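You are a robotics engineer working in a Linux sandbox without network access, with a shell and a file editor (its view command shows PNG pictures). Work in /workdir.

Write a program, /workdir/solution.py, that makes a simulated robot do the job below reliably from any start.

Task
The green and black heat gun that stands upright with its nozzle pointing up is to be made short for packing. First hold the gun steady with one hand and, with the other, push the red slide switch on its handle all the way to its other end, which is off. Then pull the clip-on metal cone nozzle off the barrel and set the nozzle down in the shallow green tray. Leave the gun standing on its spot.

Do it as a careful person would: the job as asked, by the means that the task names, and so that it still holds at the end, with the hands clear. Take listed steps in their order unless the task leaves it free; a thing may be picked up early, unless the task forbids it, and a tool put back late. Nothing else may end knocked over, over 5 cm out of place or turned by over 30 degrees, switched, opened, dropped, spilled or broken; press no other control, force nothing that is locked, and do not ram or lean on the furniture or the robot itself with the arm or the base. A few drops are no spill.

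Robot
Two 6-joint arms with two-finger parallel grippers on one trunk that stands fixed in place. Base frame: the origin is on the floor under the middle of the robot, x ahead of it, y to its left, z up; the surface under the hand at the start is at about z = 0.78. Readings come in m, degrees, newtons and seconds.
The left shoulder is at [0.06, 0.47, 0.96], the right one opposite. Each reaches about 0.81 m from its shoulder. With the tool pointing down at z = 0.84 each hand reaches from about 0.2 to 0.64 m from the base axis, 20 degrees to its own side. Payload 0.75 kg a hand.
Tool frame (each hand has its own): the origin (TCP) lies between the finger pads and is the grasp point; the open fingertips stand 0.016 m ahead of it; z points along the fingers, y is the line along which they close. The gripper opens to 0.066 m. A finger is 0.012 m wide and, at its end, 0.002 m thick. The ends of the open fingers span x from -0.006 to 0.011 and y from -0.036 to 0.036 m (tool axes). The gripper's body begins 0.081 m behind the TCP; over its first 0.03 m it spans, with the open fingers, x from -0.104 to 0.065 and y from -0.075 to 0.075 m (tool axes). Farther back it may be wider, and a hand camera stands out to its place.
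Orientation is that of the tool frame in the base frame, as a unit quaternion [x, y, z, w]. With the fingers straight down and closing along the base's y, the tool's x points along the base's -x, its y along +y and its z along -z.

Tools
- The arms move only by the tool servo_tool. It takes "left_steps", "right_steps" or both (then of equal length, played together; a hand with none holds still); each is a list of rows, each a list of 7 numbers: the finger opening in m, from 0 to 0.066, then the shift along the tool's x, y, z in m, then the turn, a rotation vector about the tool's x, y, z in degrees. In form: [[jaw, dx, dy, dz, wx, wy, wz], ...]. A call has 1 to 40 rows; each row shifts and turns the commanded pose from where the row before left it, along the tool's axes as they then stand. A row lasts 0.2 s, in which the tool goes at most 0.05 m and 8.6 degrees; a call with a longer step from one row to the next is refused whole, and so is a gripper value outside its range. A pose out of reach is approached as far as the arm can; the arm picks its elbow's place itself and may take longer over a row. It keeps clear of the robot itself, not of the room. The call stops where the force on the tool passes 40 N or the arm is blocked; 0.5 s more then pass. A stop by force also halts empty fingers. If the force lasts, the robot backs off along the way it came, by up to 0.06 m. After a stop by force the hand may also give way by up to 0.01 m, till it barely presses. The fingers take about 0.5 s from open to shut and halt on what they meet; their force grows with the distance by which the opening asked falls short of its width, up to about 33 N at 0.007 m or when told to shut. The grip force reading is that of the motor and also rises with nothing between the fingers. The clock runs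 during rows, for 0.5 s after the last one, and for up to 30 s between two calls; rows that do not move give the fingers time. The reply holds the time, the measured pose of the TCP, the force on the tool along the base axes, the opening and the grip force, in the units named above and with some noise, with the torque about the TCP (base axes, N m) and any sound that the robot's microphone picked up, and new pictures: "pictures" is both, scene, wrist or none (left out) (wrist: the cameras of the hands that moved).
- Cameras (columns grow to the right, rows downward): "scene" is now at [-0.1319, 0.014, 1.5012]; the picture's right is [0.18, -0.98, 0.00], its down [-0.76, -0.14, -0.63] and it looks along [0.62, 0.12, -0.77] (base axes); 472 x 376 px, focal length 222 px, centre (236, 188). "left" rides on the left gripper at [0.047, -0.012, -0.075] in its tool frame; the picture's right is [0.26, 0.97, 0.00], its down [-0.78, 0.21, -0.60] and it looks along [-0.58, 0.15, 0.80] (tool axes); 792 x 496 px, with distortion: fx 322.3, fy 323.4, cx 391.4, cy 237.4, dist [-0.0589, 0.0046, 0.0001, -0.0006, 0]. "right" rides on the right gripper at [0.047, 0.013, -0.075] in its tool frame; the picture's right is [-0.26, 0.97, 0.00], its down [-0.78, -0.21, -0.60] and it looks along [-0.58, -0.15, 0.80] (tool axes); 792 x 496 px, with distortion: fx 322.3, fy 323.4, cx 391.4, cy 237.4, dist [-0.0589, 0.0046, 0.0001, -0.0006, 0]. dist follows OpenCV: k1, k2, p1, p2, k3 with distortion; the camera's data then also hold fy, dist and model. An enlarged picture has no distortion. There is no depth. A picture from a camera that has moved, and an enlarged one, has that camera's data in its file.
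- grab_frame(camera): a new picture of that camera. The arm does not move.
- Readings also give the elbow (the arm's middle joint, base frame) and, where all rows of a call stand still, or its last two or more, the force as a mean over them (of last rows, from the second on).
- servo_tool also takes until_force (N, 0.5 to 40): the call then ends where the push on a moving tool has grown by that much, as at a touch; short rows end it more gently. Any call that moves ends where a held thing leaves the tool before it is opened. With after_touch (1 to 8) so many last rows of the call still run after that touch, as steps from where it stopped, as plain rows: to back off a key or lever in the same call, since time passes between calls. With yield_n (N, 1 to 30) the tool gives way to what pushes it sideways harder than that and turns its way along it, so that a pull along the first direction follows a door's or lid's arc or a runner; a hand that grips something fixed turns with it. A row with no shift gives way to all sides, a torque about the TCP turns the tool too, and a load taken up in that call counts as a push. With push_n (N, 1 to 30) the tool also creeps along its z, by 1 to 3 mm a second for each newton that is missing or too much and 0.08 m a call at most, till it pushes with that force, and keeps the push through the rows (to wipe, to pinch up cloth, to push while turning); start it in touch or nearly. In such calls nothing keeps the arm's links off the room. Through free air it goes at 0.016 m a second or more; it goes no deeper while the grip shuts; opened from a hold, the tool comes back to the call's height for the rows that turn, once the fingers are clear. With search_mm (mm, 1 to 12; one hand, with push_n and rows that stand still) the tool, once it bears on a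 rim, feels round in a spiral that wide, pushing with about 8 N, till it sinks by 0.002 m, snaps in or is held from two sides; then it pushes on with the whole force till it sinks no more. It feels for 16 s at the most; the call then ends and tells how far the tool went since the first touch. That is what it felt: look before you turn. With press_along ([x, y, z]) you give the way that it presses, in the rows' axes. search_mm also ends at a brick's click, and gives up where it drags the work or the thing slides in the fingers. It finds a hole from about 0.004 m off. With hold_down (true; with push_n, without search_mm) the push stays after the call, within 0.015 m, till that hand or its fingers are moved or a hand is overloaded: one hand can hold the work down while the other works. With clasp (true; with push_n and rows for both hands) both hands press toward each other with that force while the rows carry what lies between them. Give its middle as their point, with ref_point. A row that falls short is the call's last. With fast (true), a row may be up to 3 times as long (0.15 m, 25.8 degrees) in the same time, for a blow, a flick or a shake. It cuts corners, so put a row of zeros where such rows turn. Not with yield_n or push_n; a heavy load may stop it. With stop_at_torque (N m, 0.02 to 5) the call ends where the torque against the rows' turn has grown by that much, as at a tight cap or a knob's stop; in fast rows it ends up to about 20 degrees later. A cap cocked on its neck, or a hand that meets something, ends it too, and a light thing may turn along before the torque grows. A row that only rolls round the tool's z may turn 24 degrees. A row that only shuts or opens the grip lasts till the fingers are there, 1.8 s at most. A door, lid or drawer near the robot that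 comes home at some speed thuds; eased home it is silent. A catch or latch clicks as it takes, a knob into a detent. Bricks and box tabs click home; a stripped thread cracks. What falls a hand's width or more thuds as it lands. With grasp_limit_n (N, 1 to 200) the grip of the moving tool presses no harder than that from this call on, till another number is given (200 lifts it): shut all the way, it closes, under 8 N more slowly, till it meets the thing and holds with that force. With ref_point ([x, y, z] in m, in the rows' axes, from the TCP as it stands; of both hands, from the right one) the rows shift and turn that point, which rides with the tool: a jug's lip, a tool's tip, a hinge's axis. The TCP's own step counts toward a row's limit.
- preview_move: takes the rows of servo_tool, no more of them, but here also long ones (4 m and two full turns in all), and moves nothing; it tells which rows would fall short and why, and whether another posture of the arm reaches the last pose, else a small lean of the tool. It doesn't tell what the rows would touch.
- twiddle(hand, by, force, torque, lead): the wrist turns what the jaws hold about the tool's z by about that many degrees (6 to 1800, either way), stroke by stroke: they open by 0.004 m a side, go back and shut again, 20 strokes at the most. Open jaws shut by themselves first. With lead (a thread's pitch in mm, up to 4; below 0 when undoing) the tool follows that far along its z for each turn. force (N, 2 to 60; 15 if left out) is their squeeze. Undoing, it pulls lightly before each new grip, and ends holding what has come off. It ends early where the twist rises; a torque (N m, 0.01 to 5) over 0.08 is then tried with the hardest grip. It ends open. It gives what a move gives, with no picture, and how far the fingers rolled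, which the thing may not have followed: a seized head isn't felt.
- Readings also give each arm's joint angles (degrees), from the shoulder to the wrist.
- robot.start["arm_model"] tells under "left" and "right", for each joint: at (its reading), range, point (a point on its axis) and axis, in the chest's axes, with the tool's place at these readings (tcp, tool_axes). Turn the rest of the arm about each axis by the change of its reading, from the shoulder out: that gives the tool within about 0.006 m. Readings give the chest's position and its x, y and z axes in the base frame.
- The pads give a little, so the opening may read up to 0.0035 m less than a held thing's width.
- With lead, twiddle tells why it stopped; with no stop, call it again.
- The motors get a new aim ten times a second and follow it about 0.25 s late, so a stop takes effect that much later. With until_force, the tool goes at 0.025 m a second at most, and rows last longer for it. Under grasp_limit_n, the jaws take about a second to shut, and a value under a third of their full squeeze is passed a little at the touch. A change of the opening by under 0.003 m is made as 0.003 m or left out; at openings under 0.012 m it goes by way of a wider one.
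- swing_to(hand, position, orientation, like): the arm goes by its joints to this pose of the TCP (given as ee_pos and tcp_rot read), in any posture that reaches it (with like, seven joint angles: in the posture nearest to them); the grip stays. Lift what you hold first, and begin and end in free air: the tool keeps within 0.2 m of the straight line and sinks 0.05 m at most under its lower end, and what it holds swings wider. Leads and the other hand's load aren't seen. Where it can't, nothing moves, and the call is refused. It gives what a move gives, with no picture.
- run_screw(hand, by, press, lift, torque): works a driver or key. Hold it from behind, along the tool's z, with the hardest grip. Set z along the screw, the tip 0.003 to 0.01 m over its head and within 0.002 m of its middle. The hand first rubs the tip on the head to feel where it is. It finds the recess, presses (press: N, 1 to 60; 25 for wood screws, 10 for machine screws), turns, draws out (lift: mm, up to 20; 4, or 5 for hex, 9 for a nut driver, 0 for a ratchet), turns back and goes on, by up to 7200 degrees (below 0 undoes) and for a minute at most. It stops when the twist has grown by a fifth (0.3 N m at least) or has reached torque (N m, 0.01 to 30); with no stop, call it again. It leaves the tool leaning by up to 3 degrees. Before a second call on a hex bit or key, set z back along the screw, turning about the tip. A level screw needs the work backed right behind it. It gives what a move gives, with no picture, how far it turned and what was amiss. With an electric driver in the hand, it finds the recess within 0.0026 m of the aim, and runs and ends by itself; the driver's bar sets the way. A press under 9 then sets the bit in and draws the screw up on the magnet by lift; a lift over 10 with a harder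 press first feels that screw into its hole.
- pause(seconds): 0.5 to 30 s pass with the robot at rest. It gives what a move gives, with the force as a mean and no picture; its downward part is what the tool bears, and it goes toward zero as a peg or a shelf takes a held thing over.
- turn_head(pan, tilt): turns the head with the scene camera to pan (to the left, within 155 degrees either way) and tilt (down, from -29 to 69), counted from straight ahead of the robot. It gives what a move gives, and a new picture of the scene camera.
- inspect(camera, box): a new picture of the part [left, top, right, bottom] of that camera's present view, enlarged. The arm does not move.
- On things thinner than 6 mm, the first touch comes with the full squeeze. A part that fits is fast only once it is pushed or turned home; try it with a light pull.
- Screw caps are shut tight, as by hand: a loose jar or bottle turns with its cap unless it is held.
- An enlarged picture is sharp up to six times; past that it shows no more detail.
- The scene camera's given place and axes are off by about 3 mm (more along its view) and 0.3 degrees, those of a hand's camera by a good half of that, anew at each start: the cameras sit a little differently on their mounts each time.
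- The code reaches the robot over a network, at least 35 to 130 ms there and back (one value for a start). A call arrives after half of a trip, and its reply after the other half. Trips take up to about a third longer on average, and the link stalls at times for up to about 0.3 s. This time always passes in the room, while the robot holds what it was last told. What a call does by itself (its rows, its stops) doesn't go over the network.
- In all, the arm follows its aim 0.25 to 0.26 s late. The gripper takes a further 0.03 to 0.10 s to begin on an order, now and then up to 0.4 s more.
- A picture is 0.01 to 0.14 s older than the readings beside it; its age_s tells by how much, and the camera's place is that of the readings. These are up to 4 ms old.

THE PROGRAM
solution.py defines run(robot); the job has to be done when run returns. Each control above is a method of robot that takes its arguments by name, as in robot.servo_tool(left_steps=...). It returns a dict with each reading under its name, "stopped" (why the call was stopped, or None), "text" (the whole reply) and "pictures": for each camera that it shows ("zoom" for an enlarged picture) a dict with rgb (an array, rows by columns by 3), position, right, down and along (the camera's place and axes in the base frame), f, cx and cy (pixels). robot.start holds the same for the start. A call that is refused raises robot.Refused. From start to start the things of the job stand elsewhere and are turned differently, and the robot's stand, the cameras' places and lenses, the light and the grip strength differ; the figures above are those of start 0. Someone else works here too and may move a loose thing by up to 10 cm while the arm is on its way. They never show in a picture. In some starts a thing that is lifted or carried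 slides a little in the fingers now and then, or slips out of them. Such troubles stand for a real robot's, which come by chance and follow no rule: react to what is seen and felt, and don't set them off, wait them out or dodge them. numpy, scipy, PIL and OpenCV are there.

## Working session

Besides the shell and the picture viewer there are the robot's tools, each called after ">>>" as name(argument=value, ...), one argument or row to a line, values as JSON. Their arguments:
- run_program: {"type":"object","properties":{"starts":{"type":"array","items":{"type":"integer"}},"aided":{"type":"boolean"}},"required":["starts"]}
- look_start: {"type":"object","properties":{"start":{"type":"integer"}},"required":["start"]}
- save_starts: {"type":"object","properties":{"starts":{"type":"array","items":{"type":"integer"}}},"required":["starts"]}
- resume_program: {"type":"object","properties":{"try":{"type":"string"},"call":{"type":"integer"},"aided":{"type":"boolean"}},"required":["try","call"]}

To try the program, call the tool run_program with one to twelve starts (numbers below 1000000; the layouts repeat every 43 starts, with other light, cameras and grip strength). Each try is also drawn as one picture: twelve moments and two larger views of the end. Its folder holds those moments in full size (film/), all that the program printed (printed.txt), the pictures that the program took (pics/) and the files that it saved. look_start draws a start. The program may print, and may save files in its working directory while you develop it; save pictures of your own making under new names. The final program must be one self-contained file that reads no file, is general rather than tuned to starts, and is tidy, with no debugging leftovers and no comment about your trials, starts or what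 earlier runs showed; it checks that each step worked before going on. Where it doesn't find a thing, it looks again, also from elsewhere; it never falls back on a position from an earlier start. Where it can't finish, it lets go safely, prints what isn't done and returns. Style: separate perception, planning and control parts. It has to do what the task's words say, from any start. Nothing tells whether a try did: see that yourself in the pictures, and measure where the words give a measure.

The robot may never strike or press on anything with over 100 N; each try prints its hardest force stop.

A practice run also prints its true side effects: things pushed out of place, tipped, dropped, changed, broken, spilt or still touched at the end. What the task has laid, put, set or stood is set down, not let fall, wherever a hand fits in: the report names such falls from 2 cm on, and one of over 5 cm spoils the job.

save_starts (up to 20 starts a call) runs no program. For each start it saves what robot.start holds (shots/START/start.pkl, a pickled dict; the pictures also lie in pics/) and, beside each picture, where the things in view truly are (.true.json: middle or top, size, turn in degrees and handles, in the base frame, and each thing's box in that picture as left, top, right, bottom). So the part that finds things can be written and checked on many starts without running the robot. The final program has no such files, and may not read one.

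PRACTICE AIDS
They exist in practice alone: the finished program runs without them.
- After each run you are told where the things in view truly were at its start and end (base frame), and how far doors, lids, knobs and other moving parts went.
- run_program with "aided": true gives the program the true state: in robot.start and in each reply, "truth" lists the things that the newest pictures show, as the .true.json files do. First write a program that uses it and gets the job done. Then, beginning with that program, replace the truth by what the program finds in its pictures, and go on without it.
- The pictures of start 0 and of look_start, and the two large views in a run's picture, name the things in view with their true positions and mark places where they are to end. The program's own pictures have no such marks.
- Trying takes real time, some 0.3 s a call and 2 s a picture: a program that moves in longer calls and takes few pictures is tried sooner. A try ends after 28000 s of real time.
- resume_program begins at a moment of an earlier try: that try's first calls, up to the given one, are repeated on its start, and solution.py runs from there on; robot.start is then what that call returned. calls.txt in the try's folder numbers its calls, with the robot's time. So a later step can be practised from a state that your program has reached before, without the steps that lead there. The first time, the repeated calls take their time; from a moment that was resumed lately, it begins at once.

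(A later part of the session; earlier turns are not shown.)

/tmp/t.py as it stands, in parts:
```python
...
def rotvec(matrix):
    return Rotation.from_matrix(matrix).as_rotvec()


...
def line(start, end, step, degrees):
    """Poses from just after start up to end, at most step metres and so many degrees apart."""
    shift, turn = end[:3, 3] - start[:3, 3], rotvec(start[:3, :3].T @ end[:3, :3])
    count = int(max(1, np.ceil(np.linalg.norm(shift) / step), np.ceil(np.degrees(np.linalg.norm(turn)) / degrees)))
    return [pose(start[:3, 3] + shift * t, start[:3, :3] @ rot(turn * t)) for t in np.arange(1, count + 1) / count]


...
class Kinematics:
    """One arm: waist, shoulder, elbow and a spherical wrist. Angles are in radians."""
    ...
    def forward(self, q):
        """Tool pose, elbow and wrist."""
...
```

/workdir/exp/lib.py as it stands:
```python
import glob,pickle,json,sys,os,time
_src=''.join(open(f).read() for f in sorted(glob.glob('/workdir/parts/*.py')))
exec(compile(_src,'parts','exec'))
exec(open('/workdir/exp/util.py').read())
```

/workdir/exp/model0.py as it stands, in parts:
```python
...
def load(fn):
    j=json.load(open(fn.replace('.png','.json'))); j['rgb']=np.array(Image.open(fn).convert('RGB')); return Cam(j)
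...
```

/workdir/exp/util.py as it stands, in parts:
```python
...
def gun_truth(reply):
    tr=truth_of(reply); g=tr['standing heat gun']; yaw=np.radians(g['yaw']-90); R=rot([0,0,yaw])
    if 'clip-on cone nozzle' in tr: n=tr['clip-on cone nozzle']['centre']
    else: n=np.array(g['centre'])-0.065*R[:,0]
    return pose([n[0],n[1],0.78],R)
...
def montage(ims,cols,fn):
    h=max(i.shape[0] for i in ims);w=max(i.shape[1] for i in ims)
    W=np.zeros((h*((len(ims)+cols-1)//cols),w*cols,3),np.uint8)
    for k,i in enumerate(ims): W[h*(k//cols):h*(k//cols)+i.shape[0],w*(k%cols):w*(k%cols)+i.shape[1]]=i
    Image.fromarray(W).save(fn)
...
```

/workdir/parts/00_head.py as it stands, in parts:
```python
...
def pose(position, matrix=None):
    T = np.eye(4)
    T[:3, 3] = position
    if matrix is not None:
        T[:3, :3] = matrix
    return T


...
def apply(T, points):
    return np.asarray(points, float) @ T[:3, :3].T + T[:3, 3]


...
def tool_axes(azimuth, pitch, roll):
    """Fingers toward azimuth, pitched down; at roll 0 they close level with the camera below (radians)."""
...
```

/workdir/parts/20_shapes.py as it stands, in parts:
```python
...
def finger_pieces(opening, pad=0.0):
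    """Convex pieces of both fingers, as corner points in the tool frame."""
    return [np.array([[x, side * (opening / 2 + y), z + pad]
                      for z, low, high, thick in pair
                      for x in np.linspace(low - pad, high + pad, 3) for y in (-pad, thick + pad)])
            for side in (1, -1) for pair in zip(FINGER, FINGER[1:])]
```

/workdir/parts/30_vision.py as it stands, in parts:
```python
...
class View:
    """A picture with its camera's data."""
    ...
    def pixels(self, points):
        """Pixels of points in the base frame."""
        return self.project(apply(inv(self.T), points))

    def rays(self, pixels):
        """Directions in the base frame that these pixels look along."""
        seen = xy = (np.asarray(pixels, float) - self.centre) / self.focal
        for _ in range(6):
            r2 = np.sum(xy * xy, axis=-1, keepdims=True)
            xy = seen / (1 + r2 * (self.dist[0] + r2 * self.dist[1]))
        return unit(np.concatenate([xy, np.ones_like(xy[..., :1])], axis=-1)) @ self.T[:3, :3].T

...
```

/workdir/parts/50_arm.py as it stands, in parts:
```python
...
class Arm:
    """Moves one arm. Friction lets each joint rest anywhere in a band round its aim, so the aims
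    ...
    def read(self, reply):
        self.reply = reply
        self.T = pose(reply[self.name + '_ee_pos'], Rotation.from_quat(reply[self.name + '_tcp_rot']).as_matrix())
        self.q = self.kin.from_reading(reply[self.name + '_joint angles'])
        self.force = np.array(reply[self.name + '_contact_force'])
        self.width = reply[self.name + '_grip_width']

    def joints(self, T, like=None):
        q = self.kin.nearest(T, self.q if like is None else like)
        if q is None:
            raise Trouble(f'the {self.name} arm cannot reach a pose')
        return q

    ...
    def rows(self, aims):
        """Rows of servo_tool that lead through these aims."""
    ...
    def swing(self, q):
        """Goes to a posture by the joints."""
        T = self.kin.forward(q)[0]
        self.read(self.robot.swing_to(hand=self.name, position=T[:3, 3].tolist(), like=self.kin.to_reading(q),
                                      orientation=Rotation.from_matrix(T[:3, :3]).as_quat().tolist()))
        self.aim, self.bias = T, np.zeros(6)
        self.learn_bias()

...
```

View /workdir/m1.png

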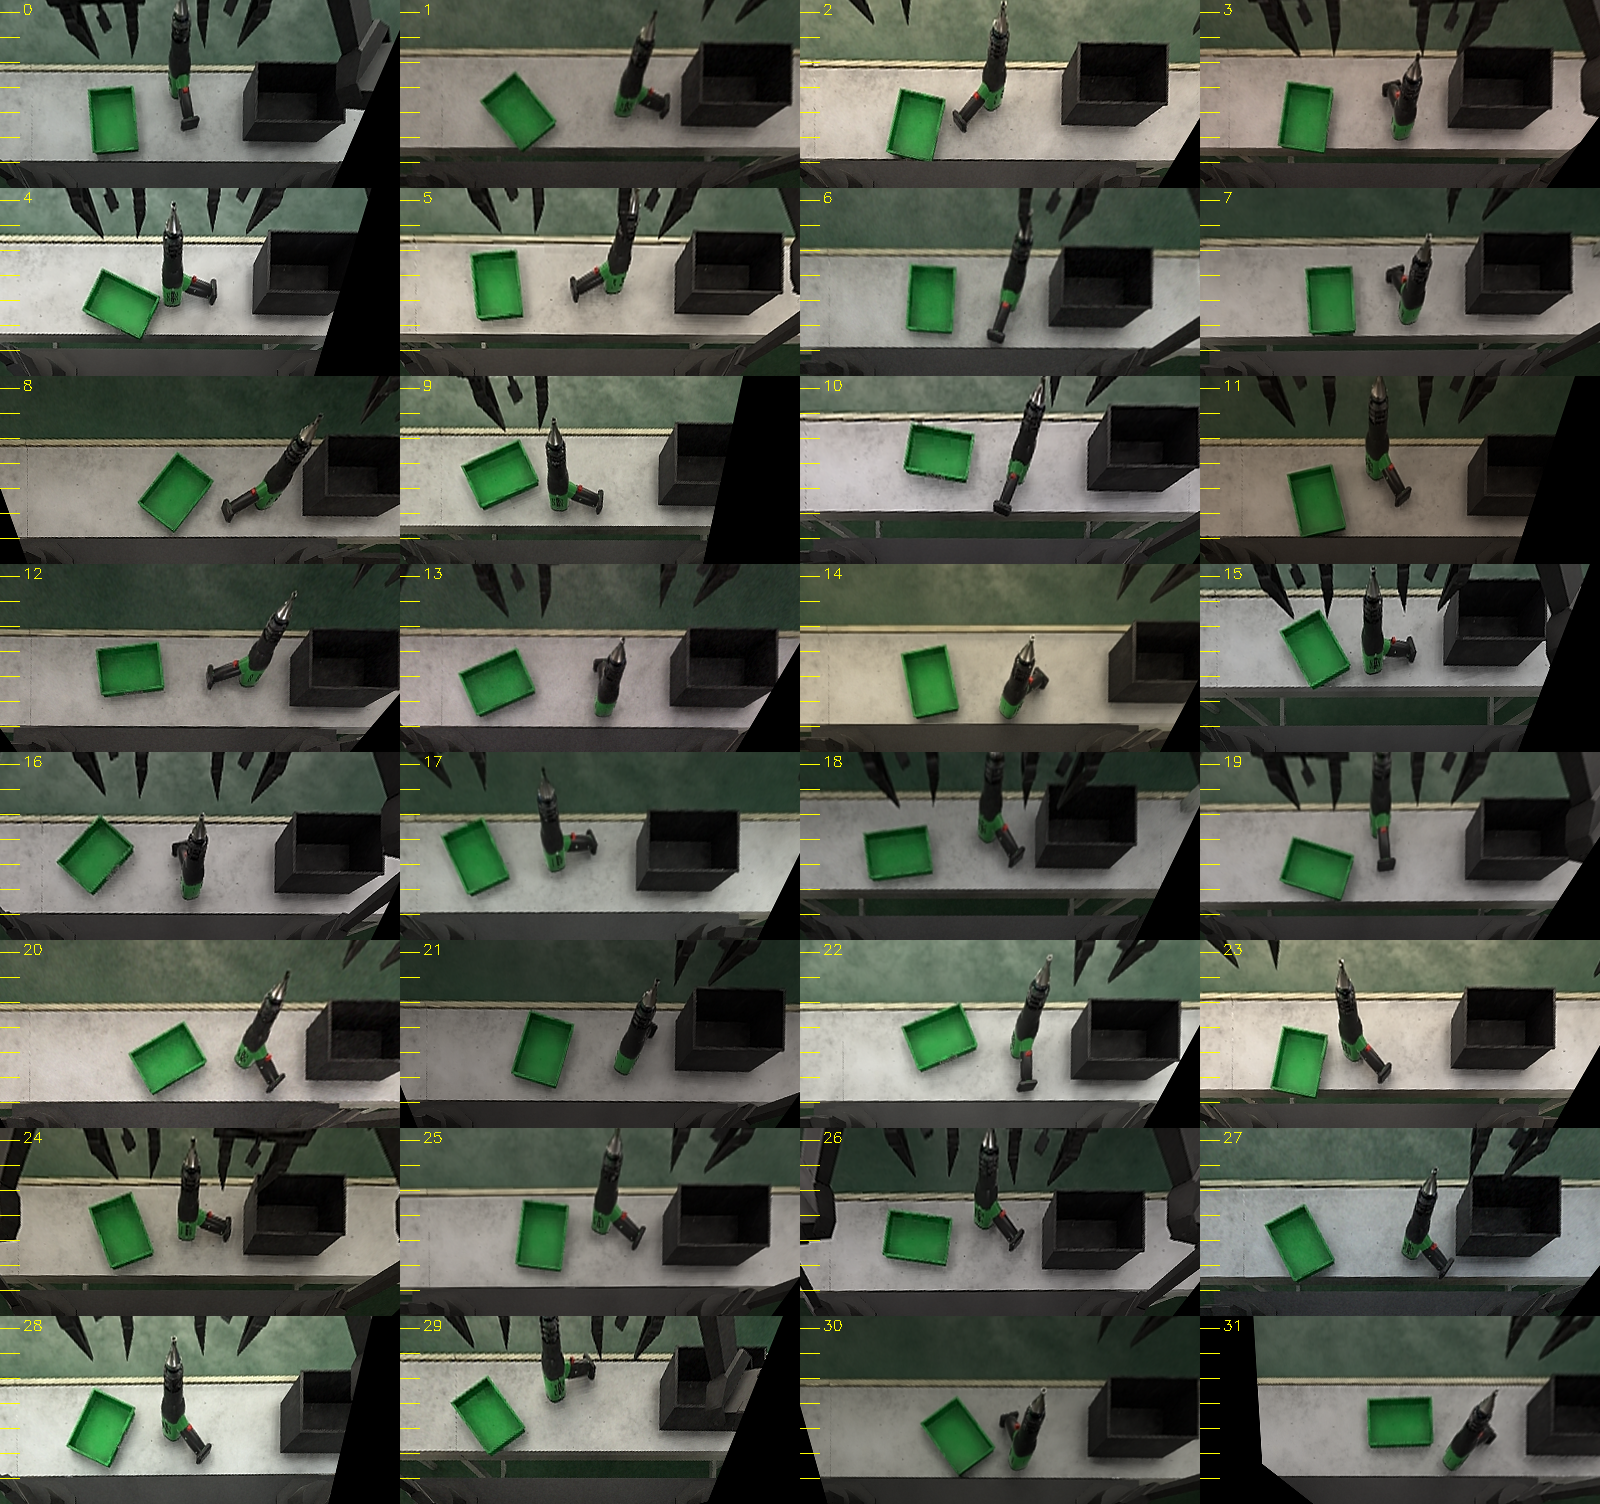

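```bash
cd /workdir && cat > exp/e9.py <<'E'

import pickle
PARK=np.radians([0,-25,85,0,105,0])
def run(robot):
    L,R=Arm(robot,'left',robot.start),Arm(robot,'right',robot.start)
    for a in (L,R): a.swing(PARK)
    r=robot.turn_head(pan=-4,tilt=52); G=gun_truth(r); v=View(r['pictures']['scene'])
    c=v.pixels(G[:3,3]+[0,0,0.12]); half=v.focal[0]*0.21/np.linalg.norm(G[:3,3]+[0,0,0.12]-v.T[:3,3])
    box=[int(c[0]-half*1.25),int(c[1]-half),int(c[0]+half*1.25),int(c[1]+half)]
    z=robot.inspect(camera='scene',box=box)
    pickle.dump(dict(scene=r['pictures']['scene'],zoom=z['pictures']['zoom'],truth=r['truth'],reply={k:x for k,x in r.items() if k!='pictures'},model=robot.start['arm_model']),open('data.pkl','wb'))
    print(L.T[:3,3],R.T[:3,3],r['clock'],box,z['pictures']['zoom']['rgb'].shape)
E
./build.sh parts/00_head.py parts/10_kin.py parts/20_shapes.py parts/30_vision.py parts/50_arm.py exp/util.py exp/e9.py
```

```text
(no output)
```

>>> run_program(
  starts=[44,46,47,50,51,53,56,58,64,67,70,74],
  aided=true,
)

```text
start 44: the program ran to its end; ended at 4 s after 4 calls; force stops 0; side effects: none; picture: runs/013_start44/film.png
truly, at the start (base frame, m): standing heat gun middle [0.406, -0.252, 0.906], turned -3.0 degrees; standing heat gun switch middle [0.406, -0.263, 0.868], slid to 0.016 (shut 0.0, open 0.016); clip-on cone nozzle middle [0.41, -0.187, 1.046], turned -3.0 degrees; passed tray top [0.384, 0.221, 0.784], turned 40.0 degrees
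truly, at the end (base frame, m): standing heat gun middle [0.406, -0.252, 0.906], turned -3.0 degrees; standing heat gun switch middle [0.406, -0.263, 0.868], slid to 0.016 (shut 0.0, open 0.016); clip-on cone nozzle middle [0.41, -0.187, 1.046], turned -3.0 degrees; passed tray top [0.384, 0.221, 0.784], turned 40.0 degrees; parts tray middle [0.44, -0.569, 0.84], turned 89.0 degrees
truly, parts that move: standing heat gun switch slides from 0 (shut) to 16 (open) mm: 16 at the start, 16 to 16 on the way, 16 at the end
[0.3027 0.4703 1.2032] [ 0.3033 -0.4695  1.209 ] 3.8 [202, 109, 350, 227] (376, 472, 3)

start 46: the program ran to its end; ended at 5 s after 4 calls; force stops 0; side effects: none; picture: runs/013_start46/film.png
truly, at the start (base frame, m): standing heat gun middle [0.389, -0.08, 0.906], turned 105.0 degrees; standing heat gun switch middle [0.399, -0.077, 0.868], slid to 0.016 (shut 0.0, open 0.016); clip-on cone nozzle middle [0.326, -0.096, 1.046], turned 105.0 degrees; passed tray top [0.366, 0.271, 0.784], turned -8.0 degrees; passed tray middle [0.366, 0.271, 0.795], turned -8.0 degrees; parts tray middle [0.44, -0.434, 0.84], turned 89.0 degrees
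truly, at the end (base frame, m): standing heat gun middle [0.389, -0.08, 0.906], turned 105.0 degrees; standing heat gun switch middle [0.399, -0.077, 0.868], slid to 0.016 (shut 0.0, open 0.016); clip-on cone nozzle middle [0.326, -0.096, 1.046], turned 105.0 degrees; passed tray top [0.366, 0.271, 0.784], turned -8.0 degrees; parts tray middle [0.44, -0.434, 0.84], turned 89.0 degrees
truly, parts that move: standing heat gun switch slides from 0 (shut) to 16 (open) mm: 16 at the start, 16 to 16 on the way, 16 at the end
[0.3029 0.469  1.2096] [ 0.3037 -0.4686  1.2093] 4.9 [170, 122, 337, 255] (376, 472, 3)

start 47: the program ran to its end; ended at 5 s after 4 calls; force stops 0; side effects: none; picture: runs/013_start47/film.png
truly, at the start (base frame, m): standing heat gun middle [0.404, -0.045, 0.906], turned 3.0 degrees; standing heat gun switch middle [0.405, -0.056, 0.868], slid to 0.016 (shut 0.0, open 0.016); clip-on cone nozzle middle [0.401, 0.02, 1.046], turned 3.0 degrees; passed tray top [0.363, 0.216, 0.784], turned -116.0 degrees; passed tray middle [0.363, 0.216, 0.795], turned -116.0 degrees
truly, at the end (base frame, m): standing heat gun middle [0.404, -0.045, 0.906], turned 3.0 degrees; standing heat gun switch middle [0.405, -0.056, 0.868], slid to 0.016 (shut 0.0, open 0.016); clip-on cone nozzle middle [0.401, 0.02, 1.046], turned 3.0 degrees; passed tray top [0.363, 0.216, 0.784], turned -116.0 degrees; parts tray middle [0.44, -0.45, 0.84], turned 89.0 degrees; tied cord bundle middle [0.689, -0.592, 1.335], turned 80.0 degrees
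truly, parts that move: standing heat gun switch slides from 0 (shut) to 16 (open) mm: 16 at the start, 16 to 16 on the way, 16 at the end
[0.3034 0.4688 1.2098] [ 0.3035 -0.4686  1.2097] 5.0 [147, 117, 289, 231] (376, 472, 3)

start 50: the program ran to its end; ended at 5 s after 4 calls; force stops 0; side effects: none; picture: runs/013_start50/film.png
truly, at the start (base frame, m): standing heat gun middle [0.397, -0.114, 0.906], turned 109.0 degrees; standing heat gun switch middle [0.407, -0.11, 0.868], slid to 0.016 (shut 0.0, open 0.016); clip-on cone nozzle middle [0.336, -0.135, 1.046], turned 109.0 degrees; passed tray top [0.387, 0.164, 0.784], turned -177.0 degrees; passed tray middle [0.387, 0.164, 0.795], turned -177.0 degrees
truly, at the end (base frame, m): standing heat gun middle [0.397, -0.114, 0.906], turned 109.0 degrees; standing heat gun switch middle [0.407, -0.11, 0.868], slid to 0.016 (shut 0.0, open 0.016); clip-on cone nozzle middle [0.336, -0.135, 1.046], turned 109.0 degrees; passed tray top [0.387, 0.164, 0.784], turned -177.0 degrees; parts tray middle [0.44, -0.516, 0.84], turned 89.0 degrees
truly, parts that move: standing heat gun switch slides from 0 (shut) to 16 (open) mm: 16 at the start, 16 to 16 on the way, 16 at the end
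[0.3039 0.4679 1.2092] [ 0.3027 -0.4688  1.2099] 5.1 [194, 133, 324, 238] (376, 472, 3)

start 51: the program ran to its end; ended at 4 s after 4 calls; force stops 0; side effects: none; picture: runs/013_start51/film.png
truly, at the start (base frame, m): standing heat gun middle [0.327, -0.29, 0.906], turned -160.0 degrees; standing heat gun switch middle [0.324, -0.28, 0.868], slid to 0.016 (shut 0.0, open 0.016); clip-on cone nozzle middle [0.35, -0.351, 1.046], turned -160.0 degrees; passed tray top [0.371, -0.007, 0.784], turned 142.0 degrees
truly, at the end (base frame, m): standing heat gun middle [0.327, -0.29, 0.906], turned -160.0 degrees; standing heat gun switch middle [0.324, -0.28, 0.868], slid to 0.016 (shut 0.0, open 0.016); clip-on cone nozzle middle [0.35, -0.351, 1.046], turned -160.0 degrees; passed tray top [0.371, -0.007, 0.784], turned 142.0 degrees; parts tray middle [0.39, -0.663, 0.84], turned 89.0 degrees
truly, parts that move: standing heat gun switch slides from 0 (shut) to 16 (open) mm: 16 at the start, 16 to 16 on the way, 16 at the end
[0.3018 0.4702 1.2049] [ 0.3023 -0.4688  1.2096] 3.7 [252, 131, 374, 229] (376, 472, 3)

start 53: the program ran to its end; ended at 4 s after 4 calls; force stops 0; side effects: none; picture: runs/013_start53/film.png
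truly, at the start (base frame, m): standing heat gun middle [0.389, -0.134, 0.906], turned -112.0 degrees; standing heat gun switch middle [0.379, -0.13, 0.868], slid to 0.016 (shut 0.0, open 0.016); clip-on cone nozzle middle [0.449, -0.159, 1.046], turned -112.0 degrees; passed tray top [0.524, 0.144, 0.784], turned -100.0 degrees
truly, at the end (base frame, m): standing heat gun middle [0.389, -0.134, 0.906], turned -112.0 degrees; standing heat gun switch middle [0.379, -0.13, 0.868], slid to 0.016 (shut 0.0, open 0.016); clip-on cone nozzle middle [0.449, -0.159, 1.046], turned -112.0 degrees; passed tray top [0.524, 0.144, 0.784], turned -100.0 degrees; parts tray middle [0.49, -0.593, 0.84], turned 89.0 degrees
truly, parts that move: standing heat gun switch slides from 0 (shut) to 16 (open) mm: 16 at the start, 16 to 16 on the way, 16 at the end
[0.3022 0.4694 1.2041] [ 0.3026 -0.469   1.2095] 3.9 [196, 105, 334, 216] (376, 472, 3)

start 56: the program ran to its end; ended at 5 s after 4 calls; force stops 0; side effects: none; picture: runs/013_start56/film.png
truly, at the start (base frame, m): standing heat gun middle [0.346, -0.108, 0.906], turned 92.0 degrees; standing heat gun switch middle [0.357, -0.107, 0.868], slid to 0.016 (shut 0.0, open 0.016); clip-on cone nozzle middle [0.281, -0.11, 1.046], turned 92.0 degrees; passed tray top [0.37, 0.303, 0.784], turned 114.0 degrees; passed tray middle [0.37, 0.303, 0.795], turned 114.0 degrees
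truly, at the end (base frame, m): standing heat gun middle [0.346, -0.108, 0.906], turned 92.0 degrees; standing heat gun switch middle [0.357, -0.107, 0.868], slid to 0.016 (shut 0.0, open 0.016); clip-on cone nozzle middle [0.281, -0.11, 1.046], turned 92.0 degrees; passed tray top [0.37, 0.303, 0.784], turned 114.0 degrees; parts tray middle [0.39, -0.527, 0.84], turned 89.0 degrees
truly, parts that move: standing heat gun switch slides from 0 (shut) to 16 (open) mm: 16 at the start, 16 to 16 on the way, 16 at the end
[0.3027 0.4686 1.21  ] [ 0.3029 -0.4694  1.21  ] 5.2 [188, 143, 321, 250] (376, 472, 3)

start 58: the program ran to its end; ended at 5 s after 4 calls; force stops 0; side effects: none; picture: runs/013_start58/film.png
truly, at the start (base frame, m): standing heat gun middle [0.458, -0.056, 0.906], turned 17.0 degrees; standing heat gun switch middle [0.461, -0.067, 0.868], slid to 0.016 (shut 0.0, open 0.016); clip-on cone nozzle middle [0.439, 0.006, 1.046], turned 17.0 degrees; passed tray top [0.491, 0.229, 0.784], turned -151.0 degrees; passed tray middle [0.491, 0.229, 0.795], turned -151.0 degrees
truly, at the end (base frame, m): standing heat gun middle [0.458, -0.056, 0.906], turned 17.0 degrees; standing heat gun switch middle [0.461, -0.067, 0.868], slid to 0.016 (shut 0.0, open 0.016); clip-on cone nozzle middle [0.439, 0.006, 1.046], turned 17.0 degrees; passed tray top [0.491, 0.229, 0.784], turned -151.0 degrees
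truly, parts that move: standing heat gun switch slides from 0 (shut) to 16 (open) mm: 16 at the start, 16 to 16 on the way, 16 at the end
[0.3033 0.469  1.2092] [ 0.3025 -0.4691  1.2104] 5.1 [165, 123, 282, 216] (376, 472, 3)

start 64: the program ran to its end; ended at 3 s after 4 calls; force stops 0; side effects: none; picture: runs/013_start64/film.png
truly, at the start (base frame, m): standing heat gun middle [0.402, -0.23, 0.906], turned 57.0 degrees; standing heat gun switch middle [0.411, -0.236, 0.868], slid to 0.016 (shut 0.0, open 0.016); clip-on cone nozzle middle [0.347, -0.195, 1.046], turned 57.0 degrees; passed tray top [0.395, 0.121, 0.784], turned 164.0 degrees; parts tray middle [0.429, -0.55, 0.84], turned 89.0 degrees
truly, at the end (base frame, m): standing heat gun middle [0.402, -0.23, 0.906], turned 57.0 degrees; standing heat gun switch middle [0.411, -0.236, 0.868], slid to 0.016 (shut 0.0, open 0.016); clip-on cone nozzle middle [0.347, -0.195, 1.046], turned 57.0 degrees; passed tray top [0.395, 0.121, 0.784], turned 164.0 degrees; parts tray middle [0.429, -0.55, 0.84], turned 89.0 degrees
truly, parts that move: standing heat gun switch slides from 0 (shut) to 16 (open) mm: 16 at the start, 16 to 16 on the way, 16 at the end
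[0.3014 0.4702 1.2043] [ 0.3032 -0.4692  1.2106] 3.2 [207, 126, 348, 239] (376, 472, 3)

start 67: the program ran to its end; ended at 4 s after 4 calls; force stops 0; side effects: none; picture: runs/013_start67/film.png
truly, at the start (base frame, m): standing heat gun middle [0.428, -0.108, 0.906], turned -2.0 degrees; standing heat gun switch middle [0.427, -0.119, 0.868], slid to 0.016 (shut 0.0, open 0.016); clip-on cone nozzle middle [0.43, -0.043, 1.046], turned -2.0 degrees; passed tray top [0.422, 0.212, 0.784], turned -160.0 degrees; parts tray middle [0.44, -0.42, 0.84], turned 89.0 degrees
truly, at the end (base frame, m): standing heat gun middle [0.428, -0.108, 0.906], turned -2.0 degrees; standing heat gun switch middle [0.427, -0.119, 0.868], slid to 0.016 (shut 0.0, open 0.016); clip-on cone nozzle middle [0.43, -0.043, 1.046], turned -2.0 degrees; passed tray top [0.422, 0.212, 0.784], turned -160.0 degrees; parts tray middle [0.44, -0.42, 0.84], turned 89.0 degrees
truly, parts that move: standing heat gun switch slides from 0 (shut) to 16 (open) mm: 16 at the start, 16 to 16 on the way, 16 at the end
[0.3016 0.4696 1.2046] [ 0.3034 -0.4695  1.2091] 3.7 [177, 124, 292, 217] (376, 472, 3)

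start 70: the program ran to its end; ended at 4 s after 4 calls; force stops 0; side effects: none; picture: runs/013_start70/film.png
truly, at the start (base frame, m): standing heat gun middle [0.327, -0.195, 0.906], turned -34.0 degrees; standing heat gun switch middle [0.321, -0.204, 0.868], slid to 0.016 (shut 0.0, open 0.016); clip-on cone nozzle middle [0.363, -0.141, 1.046], turned -34.0 degrees; passed tray top [0.379, 0.297, 0.784], turned 28.0 degrees; parts tray middle [0.44, -0.47, 0.84], turned 89.0 degrees; passed tray middle [0.379, 0.297, 0.795], turned 28.0 degrees
truly, at the end (base frame, m): standing heat gun middle [0.327, -0.195, 0.906], turned -34.0 degrees; standing heat gun switch middle [0.321, -0.204, 0.868], slid to 0.016 (shut 0.0, open 0.016); clip-on cone nozzle middle [0.363, -0.141, 1.046], turned -34.0 degrees; passed tray top [0.379, 0.297, 0.784], turned 28.0 degrees; parts tray middle [0.44, -0.47, 0.84], turned 89.0 degrees
truly, parts that move: standing heat gun switch slides from 0 (shut) to 16 (open) mm: 16 at the start, 16 to 16 on the way, 16 at the end
[0.3027 0.4703 1.2035] [ 0.303  -0.4689  1.2099] 3.6 [191, 122, 334, 237] (376, 472, 3)

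start 74: the program ran to its end; ended at 4 s after 4 calls; force stops 0; side effects: none; picture: runs/013_start74/film.png
truly, at the start (base frame, m): standing heat gun middle [0.305, -0.357, 0.906], turned 37.0 degrees; standing heat gun switch middle [0.311, -0.366, 0.868], slid to 0.016 (shut 0.0, open 0.016); clip-on cone nozzle middle [0.266, -0.305, 1.046], turned 37.0 degrees; passed tray top [0.408, -0.096, 0.784], turned 92.0 degrees
truly, at the end (base frame, m): standing heat gun middle [0.305, -0.357, 0.906], turned 37.0 degrees; standing heat gun switch middle [0.311, -0.366, 0.868], slid to 0.016 (shut 0.0, open 0.016); clip-on cone nozzle middle [0.266, -0.305, 1.046], turned 37.0 degrees; passed tray top [0.408, -0.096, 0.784], turned 92.0 degrees
truly, parts that move: standing heat gun switch slides from 0 (shut) to 16 (open) mm: 16 at the start, 16 to 16 on the way, 16 at the end
[0.302  0.4697 1.2046] [ 0.3037 -0.4687  1.2089] 3.5 [242, 141, 386, 256] (376, 472, 3)
```

```bash
cd /workdir && cat > exp/t8.py <<'E'
exec(open('exp/lib.py').read())
ims=[]
for i in (44,47,53,64):
    d=pickle.load(open(f'runs/013_start{i}/data.pkl','rb')); ims+=[d['scene']['rgb'],d['zoom']['rgb']]
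    v=View(d['scene'])
    if i==47: print([t for t in d['truth'] if 'cord' in t['name']])
    col=d['scene']['rgb'][:90,230:240].mean((1,2)); print(i,v.T[:3,3],np.round(col[::3]).astype(int))
    for r in range(0,90,9):
        ray=v.rays([235,r]); print('  ',r,np.round(v.T[:3,3]+ray*(1.31-v.T[2,3])/ray[2],2)[0],end='')
    print()
montage(ims,4,'m1.png')
E
python3 exp/t8.py
```

```text
44 [-0.132  -0.0052  1.4995] [255 255 162 122 118 118 119 119 120 121 121 123  99 111 109 109 111 110 107 109 108   0 218 229 236 235 233 226 218 207]
   0 0.68   9 0.6   18 0.53   27 0.47   36 0.42   45 0.37   54 0.33   63 0.3   72 0.26   81 0.23
[{'name': 'tied cord bundle', 'centre': [0.689, -0.592, 1.335], 'size': [0.147, 0.06, 0.031], 'yaw': 80.0, 'tilt': 0, 'foot_top_z': [1.32, 1.351]}]
47 [-0.132  -0.0051  1.4994] [ 26  22 136 145 175 180 111  99  96  97  95  94  94  92  91  81  89  91  90  92  92  93  92  98 237 215 218 226 225 227]
   0 0.82   9 0.71   18 0.62   27 0.55   36 0.48   45 0.42   54 0.37   63 0.33   72 0.29   81 0.26
53 [-0.1322 -0.0053  1.4993] [242 237 130 105 103  98  99  94  95  95  95  76 117 116 117 114 115 111 109 110 108 103 239 237 242 238 240 239 239 232]
   0 0.74   9 0.65   18 0.57   27 0.51   36 0.45   45 0.4   54 0.35   63 0.31   72 0.28   81 0.24
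64 [-0.132  -0.0053  1.4995] [200 190 198 222 243 246 247 251 189  84  86  84  85  84  85  86  86  85  91  88  86  82  79  78  79  11 161 164 165 168]
   0 0.88   9 0.76   18 0.66   27 0.58   36 0.51   45 0.44   54 0.39   63 0.34   72 0.3   81 0.27
```

View /workdir/m1.png

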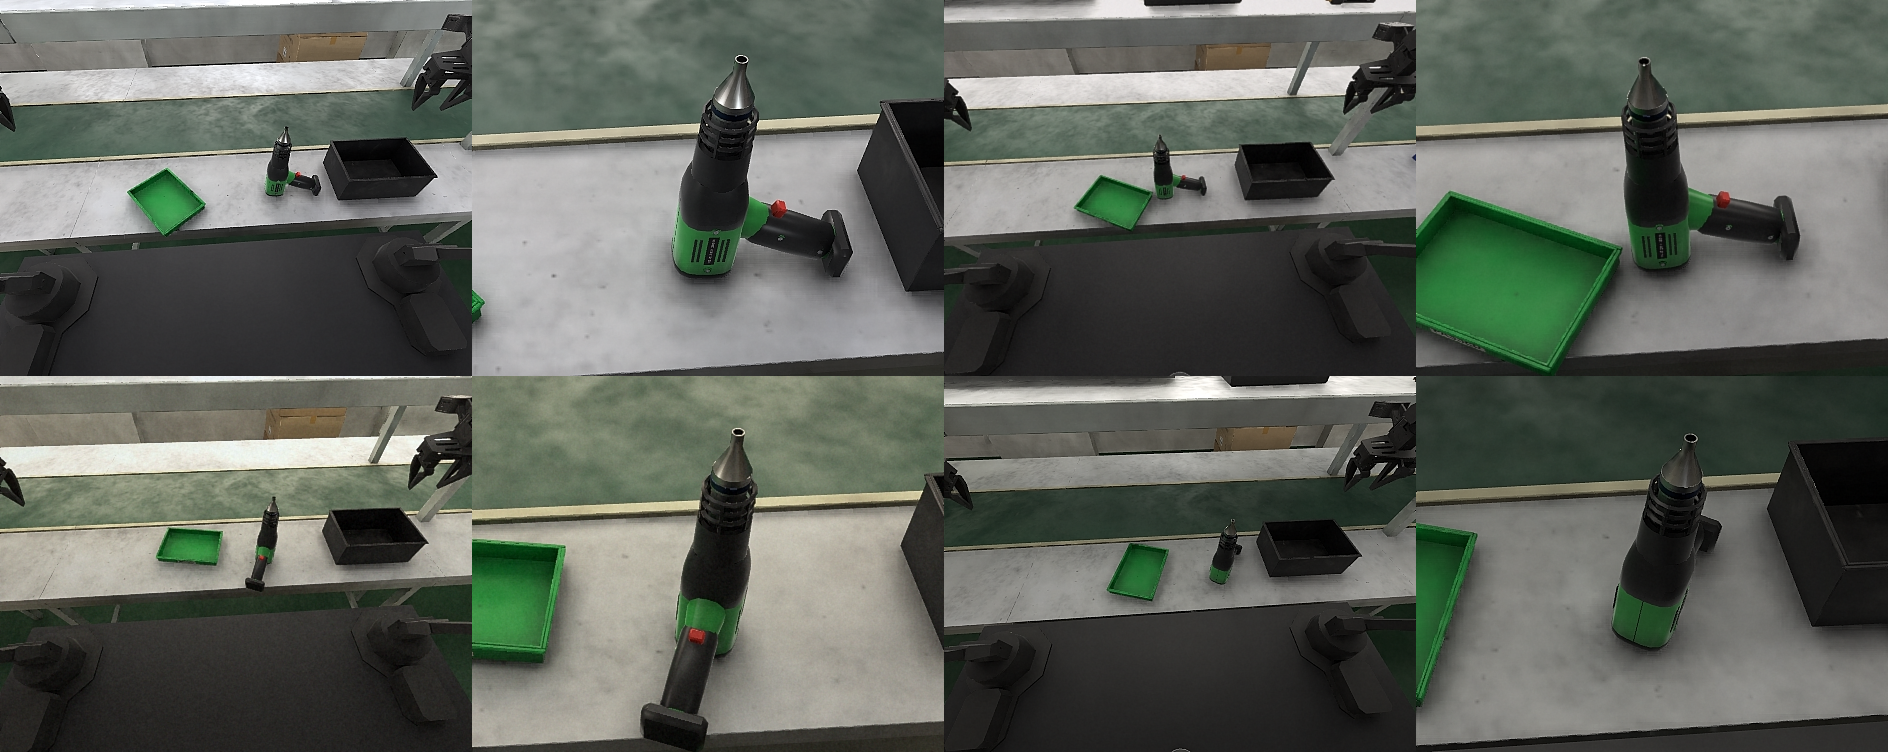

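```bash
cd /workdir
cat > exp/e9.py <<'E'

import pickle
PARK=np.radians([0,-25,85,0,105,0])
def run(robot):
    L,R=Arm(robot,'left',robot.start),Arm(robot,'right',robot.start)
    for a in (L,R): a.swing(PARK)
    r=robot.turn_head(pan=15,tilt=50); out=[]
    for az,pitch,roll in ((-75,5,0),(-75,5,50),(-75,5,-40),(-75,5,140)):
        T=pose([0.25,-0.02,1.13],tool_axes(*np.radians([az,pitch,roll])))
        q=L.joints(T)
        for t in (0.5,1): L.swing(L.q+(q-L.q)*t)
        v=View(r['pictures']['scene']); mid=apply(L.T,[0,0,-0.12])
        c=v.pixels(mid); half=v.focal[0]*0.17/np.linalg.norm(mid-v.T[:3,3])
        box=[int(c[0]-half*1.25),int(c[1]-half),int(c[0]+half*1.25),int(c[1]+half)]
        z=robot.inspect(camera='scene',box=box); out.append((z['pictures']['zoom'],L.T,L.q,L.width))
    pickle.dump(out,open('data.pkl','wb'))
E
./build.sh parts/00_head.py parts/10_kin.py parts/20_shapes.py parts/30_vision.py parts/50_arm.py exp/util.py exp/e9.py
```

```text
(no output)
```

>>> run_program(
  starts=[31],
  aided=true,
)

```text
start 31: the program ran to its end; ended at 17 s after 15 calls; force stops 0; side effects: none; picture: runs/014_start31/film.png
truly, at the start (base frame, m): standing heat gun middle [0.305, -0.357, 0.906], turned 37.0 degrees; standing heat gun switch middle [0.311, -0.366, 0.868], slid to 0.016 (shut 0.0, open 0.016); clip-on cone nozzle middle [0.266, -0.305, 1.046], turned 37.0 degrees; passed tray top [0.408, -0.096, 0.784], turned 92.0 degrees
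truly, at the end (base frame, m): standing heat gun middle [0.305, -0.357, 0.906], turned 37.0 degrees; standing heat gun switch middle [0.311, -0.366, 0.868], slid to 0.016 (shut 0.0, open 0.016); clip-on cone nozzle middle [0.266, -0.305, 1.046], turned 37.0 degrees; passed tray top [0.408, -0.096, 0.784], turned 92.0 degrees; passed tray middle [0.408, -0.096, 0.795], turned 92.0 degrees
truly, parts that move: standing heat gun switch slides from 0 (shut) to 16 (open) mm: 16 at the start, 16 to 16 on the way, 16 at the end
```

```bash
cd /workdir && cat > exp/t9.py <<'E'
exec(open('exp/lib.py').read())
import itertools
out=pickle.load(open('runs/014_start31/data.pkl','rb')); ims=[]
BOX=[([-0.035,-0.075,-0.112],[0.035,0.075,-0.075]),([0.03,-0.027,-0.10],[0.065,0.003,-0.065]),([-0.104,-0.025,-0.125],[-0.03,0.025,-0.078]),([-0.04,-0.04,-0.2],[0.04,0.04,-0.11])]
for z,T,q,w in out:
    v=View(z); im=cv2.resize((255*(z['rgb']/255.)**0.55).astype(np.uint8),None,fx=1.7,fy=1.7,interpolation=cv2.INTER_CUBIC)
    for k,(lo,hi) in enumerate(BOX):
        C=np.array(list(itertools.product(*zip(lo,hi)))); P=((v.pixels(apply(T,C))+.5)*1.7).astype(int)
        for i in range(8):
            for b in (1,2,4):
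                if not i&b: cv2.line(im,tuple(P[i].tolist()),tuple(P[i|b].tolist()),[(255,255,0),(255,0,0),(0,255,255),(255,0,255)][k],1)
    for p in finger_pieces(w): cv2.polylines(im,[cv2.convexHull(((v.pixels(apply(T,p))+.5)*1.7).astype(np.int32))],True,(0,255,0),1)
    ims.append(im)
montage(ims,2,'m1.png')
E
python3 exp/t9.py
```

```text
(no output)
```

View /workdir/m1.png

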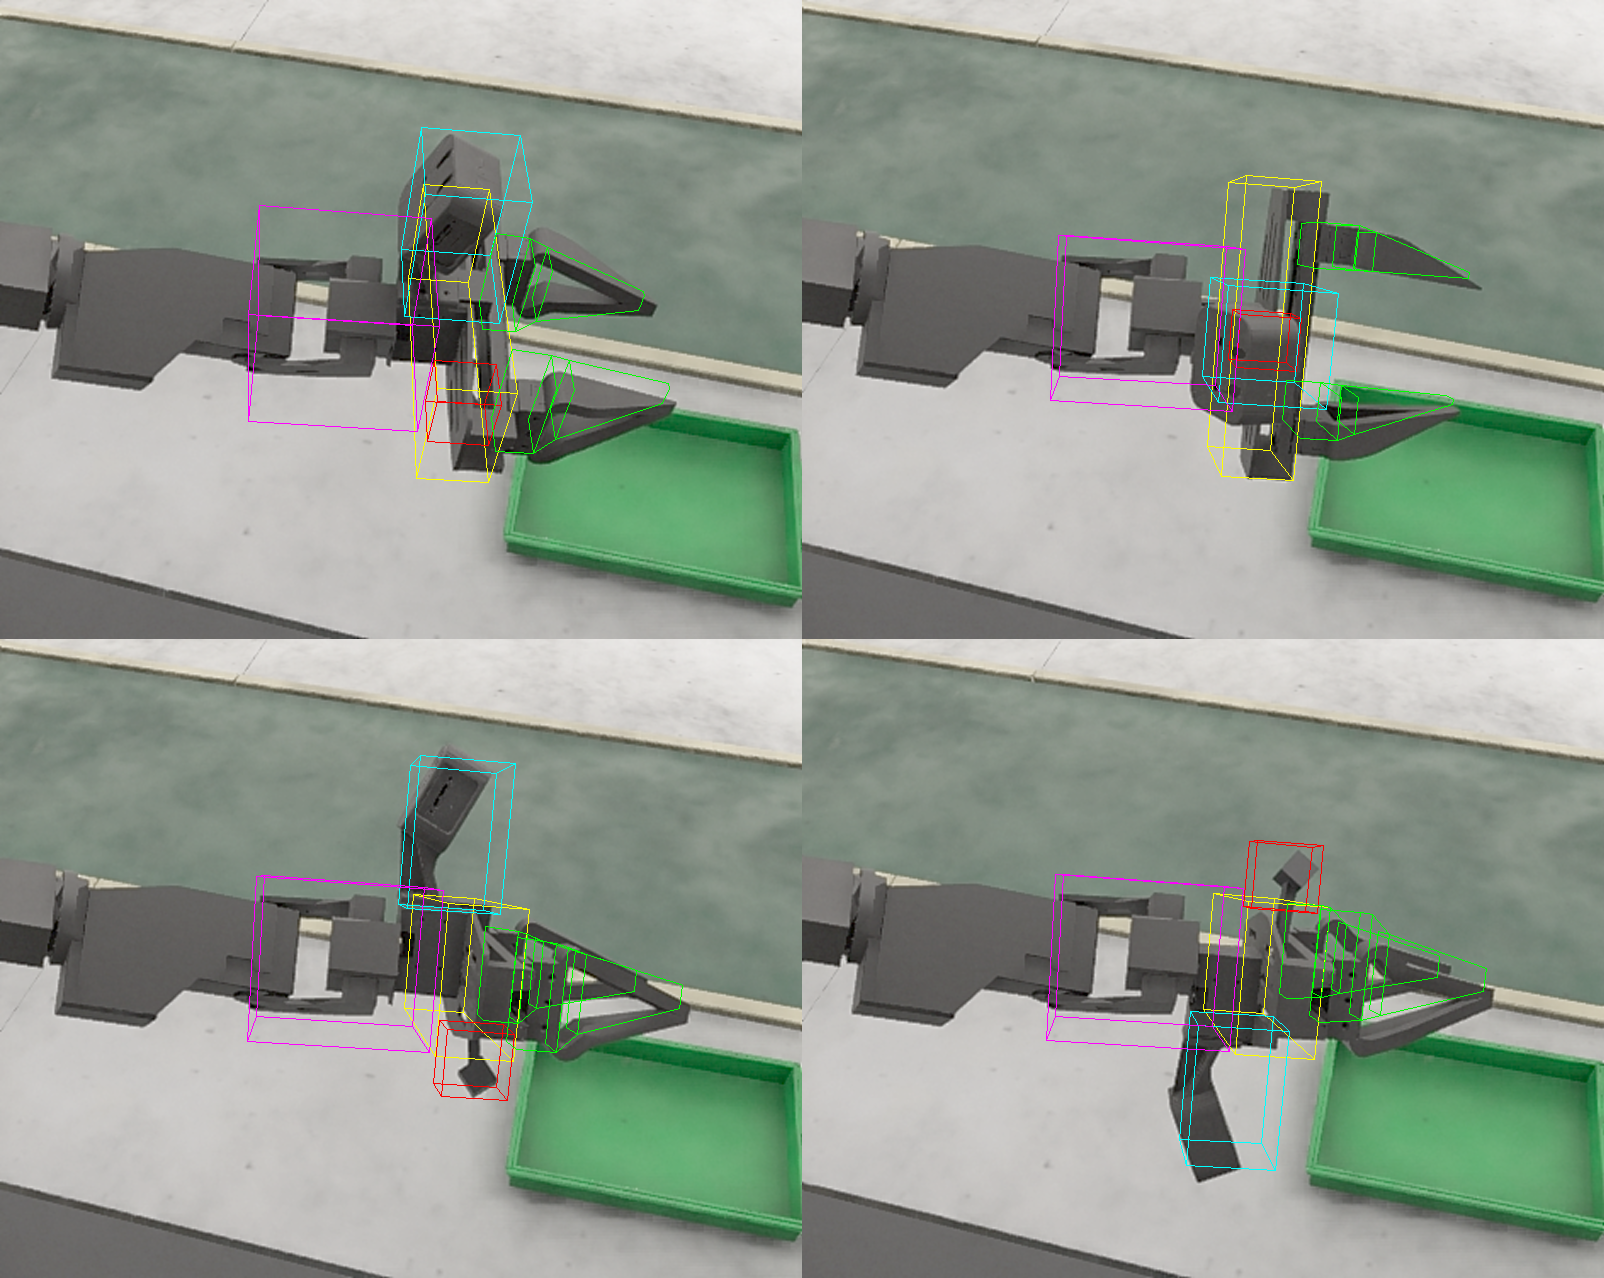

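```bash
cd /workdir && cat > exp/t10.py <<'E'
exec(open('exp/lib.py').read())
s=pickle.load(open('shots/0/start.pkl','rb'))
kin={n:Kinematics(s['arm_model'][n],np.array(s['chest position'])) for n in('left','right')}
def J6(k,q):
    T=k.forward(q)[0]
    return np.column_stack([np.r_[(k.forward(q+1e-6*e)[0][:3,3]-T[:3,3]),rotvec(k.forward(q+1e-6*e)[0][:3,:3]@T[:3,:3].T)]/1e-6 for e in np.eye(6)])
for st in (86,129):
    log=pickle.load(open(f'runs/010_start{st}/log.pkl','rb'))
    for n,o in(('left',1),('right',5)):
        D=np.array([np.degrees(l[o+1]-l[o]) for l in log]); tau=np.array([J6(kin[n],l[o+1]).T@np.r_[l[o+2],l[o+3]] for l in log])
        print(st,n); 
        for j in range(6): print('  J',j+1,np.round(D[:,j],1),np.round(tau[:,j],2),np.round(np.polyfit(D[:5,j],tau[:5,j],1),2))
E
python3 exp/t10.py
```

```text
86 left
  J 1 [ 0.1  0.1 -0.  -0.   0.1  0.1] [-0.36  0.37  0.2   0.37  0.11  0.46] [-2.46  0.18]
  J 2 [1.1 1.9 2.7 3.5 4.3 2.7] [ 0.38  3.93  6.1   9.   11.75  8.68] [ 3.46 -3.21]
  J 3 [0.7 1.1 1.4 1.7 2.  1. ] [ 1.92  3.87  5.65  7.88 10.8   7.01] [ 6.93 -3.57]
  J 4 [-0.2 -0.3 -0.3 -0.6  0.5 -0. ] [-0.05 -0.03  0.    0.06  0.1   0.07] [0.08 0.03]
  J 5 [ 0.3  0.9  1.3  1.7  1.7 -0. ] [0.58 1.17 2.26 3.44 4.4  3.08] [ 2.5  -0.57]
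  J 6 [-0.  -0.   0.1  0.5 -0.5 -0.1] [-0.1  -0.03 -0.03  0.03  0.01  0.08] [ 0.02 -0.02]
86 right
  J 1 [0.1 0.1 0.  0.  0.  0. ] [0.2  0.48 0.61 0.42 0.13 0.18] [-0.5   0.41]
  J 2 [ 0.6 -0.3 -1.1 -2.  -2.8 -3.6] [ -2.14  -5.73  -8.45 -11.31 -14.99 -17.61] [ 3.72 -4.41]
  J 3 [ 0.1 -0.2 -0.5 -0.8 -1.2 -1.5] [ -0.46  -3.22  -4.9   -7.51 -10.19 -11.93] [ 7.51 -1.3 ]
  J 4 [-0.1 -0.1 -0.2 -0.3 -0.3 -0.4] [ 0.05 -0.01 -0.03 -0.01  0.04 -0.3 ] [0.   0.01]
  J 5 [-0.3 -0.7 -1.  -1.4 -1.8 -2.3] [-0.89 -1.77 -2.86 -3.65 -4.62 -5.48] [ 2.49 -0.16]
  J 6 [-0.  -0.   0.1  0.2  0.3  0.2] [ 0.13  0.03  0.04  0.06  0.02 -0.1 ] [-0.16  0.07]
129 left
  J 1 [0.2 0.2 0.1 0.1 0.2 0.1] [-0.19  0.54  0.43 -0.12 -0.14  0.29] [-0.84  0.22]
  J 2 [1.2 2.  2.8 3.6 4.4 2.5] [ 0.85  3.84  7.16  9.74 12.85  4.8 ] [ 3.72 -3.58]
  J 3 [0.5 0.9 1.2 1.6 1.9 0.9] [1.93 4.36 5.44 7.25 9.44 3.28] [ 5.23 -0.7 ]
  J 4 [0.7 0.7 0.7 0.7 0.7 0.6] [0.05 0.04 0.06 0.07 0.04 0.03] [ 0.16 -0.05]
  J 5 [0.2 0.8 1.3 1.7 2.1 0.3] [0.27 1.39 2.03 3.21 4.32 1.18] [ 2.16 -0.39]
  J 6 [-0.4 -0.4 -0.4 -0.5 -0.5 -0.5] [ 0.05  0.11  0.1   0.05 -0.01  0.06] [0.65 0.37]
129 right
  J 1 [-0. -0. -0. -0. -0. -0.] [ 0.19 -0.06 -0.29 -0.05 -0.29 -0.29] [ 1.13 -0.05]
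  J 2 [ 0.2 -0.6 -1.4 -2.2 -3.  -3.8] [ -3.62  -5.36  -8.32 -11.71 -15.05 -18.05] [ 3.64 -3.7 ]
  J 3 [ 0.4  0.1 -0.3 -0.6 -0.9 -1.2] [ -1.56  -3.1   -5.15  -7.64 -10.1  -11.62] [ 6.32 -3.88]
  J 4 [-0.2 -0.2 -0.2 -0.2 -0.2 -0.1] [ 0.12 -0.13 -0.01  0.05  0.    0.18] [-1.81 -0.39]
  J 5 [-0.3 -0.7 -1.1 -1.4 -2.  -2.3] [-0.85 -2.01 -2.95 -3.57 -4.54 -5.95] [ 2.21 -0.34]
  J 6 [ 0.2  0.2  0.2  0.1  0.1 -0.1] [ 0.13 -0.11 -0.08  0.01 -0.06  0.  ] [ 0.07 -0.03]/workdir/exp/t10.py:12: RankWarning: Polyfit may be poorly conditioned
  for j in range(6): print('  J',j+1,np.round(D[:,j],1),np.round(tau[:,j],2),np.round(np.polyfit(D[:5,j],tau[:5,j],1),2))
```

```bash
cd /workdir && cat > exp/e8.py <<'E'

def J6(k,q):
    T=k.forward(q)[0]
    return np.column_stack([np.r_[(k.forward(q+1e-6*e)[0][:3,3]-T[:3,3]),rotvec(k.forward(q+1e-6*e)[0][:3,:3]@T[:3,:3].T)]/1e-6 for e in np.eye(6)])
def run(robot):
    L,R=Arm(robot,'left',robot.start),Arm(robot,'right',robot.start); L.jaw=R.jaw=0.0
    # reset the commanded pose knowledge: use own joint aim relative to the present command
    q0=L.q.copy(); L.aim=L.kin.forward(q0)[0]
    for j,steps in ((0,(0,1,2,-1,-2,0)),(3,(3,6,-3,-6,0)),(5,(3,6,-3,-6,0))):
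        D=[];Tq=[]
        for s in steps:
            q=q0.copy(); q[j]+=np.radians(s)
            r=robot.servo_tool(left_steps=L.rows([L.kin.forward(q)[0]])+[[0,0,0,0,0,0,0]]*5); L.read(r)
            tau=J6(L.kin,L.q).T@np.r_[r['left_mean force'],r['left_ft_torque']]
            print(j+1,s,np.round(np.degrees(L.q-q),1),np.round(tau,2),r['stopped'] or '')
E
./build.sh parts/00_head.py parts/10_kin.py parts/20_shapes.py parts/30_vision.py parts/50_arm.py exp/util.py exp/e8.py
```

```text
(no output)
```

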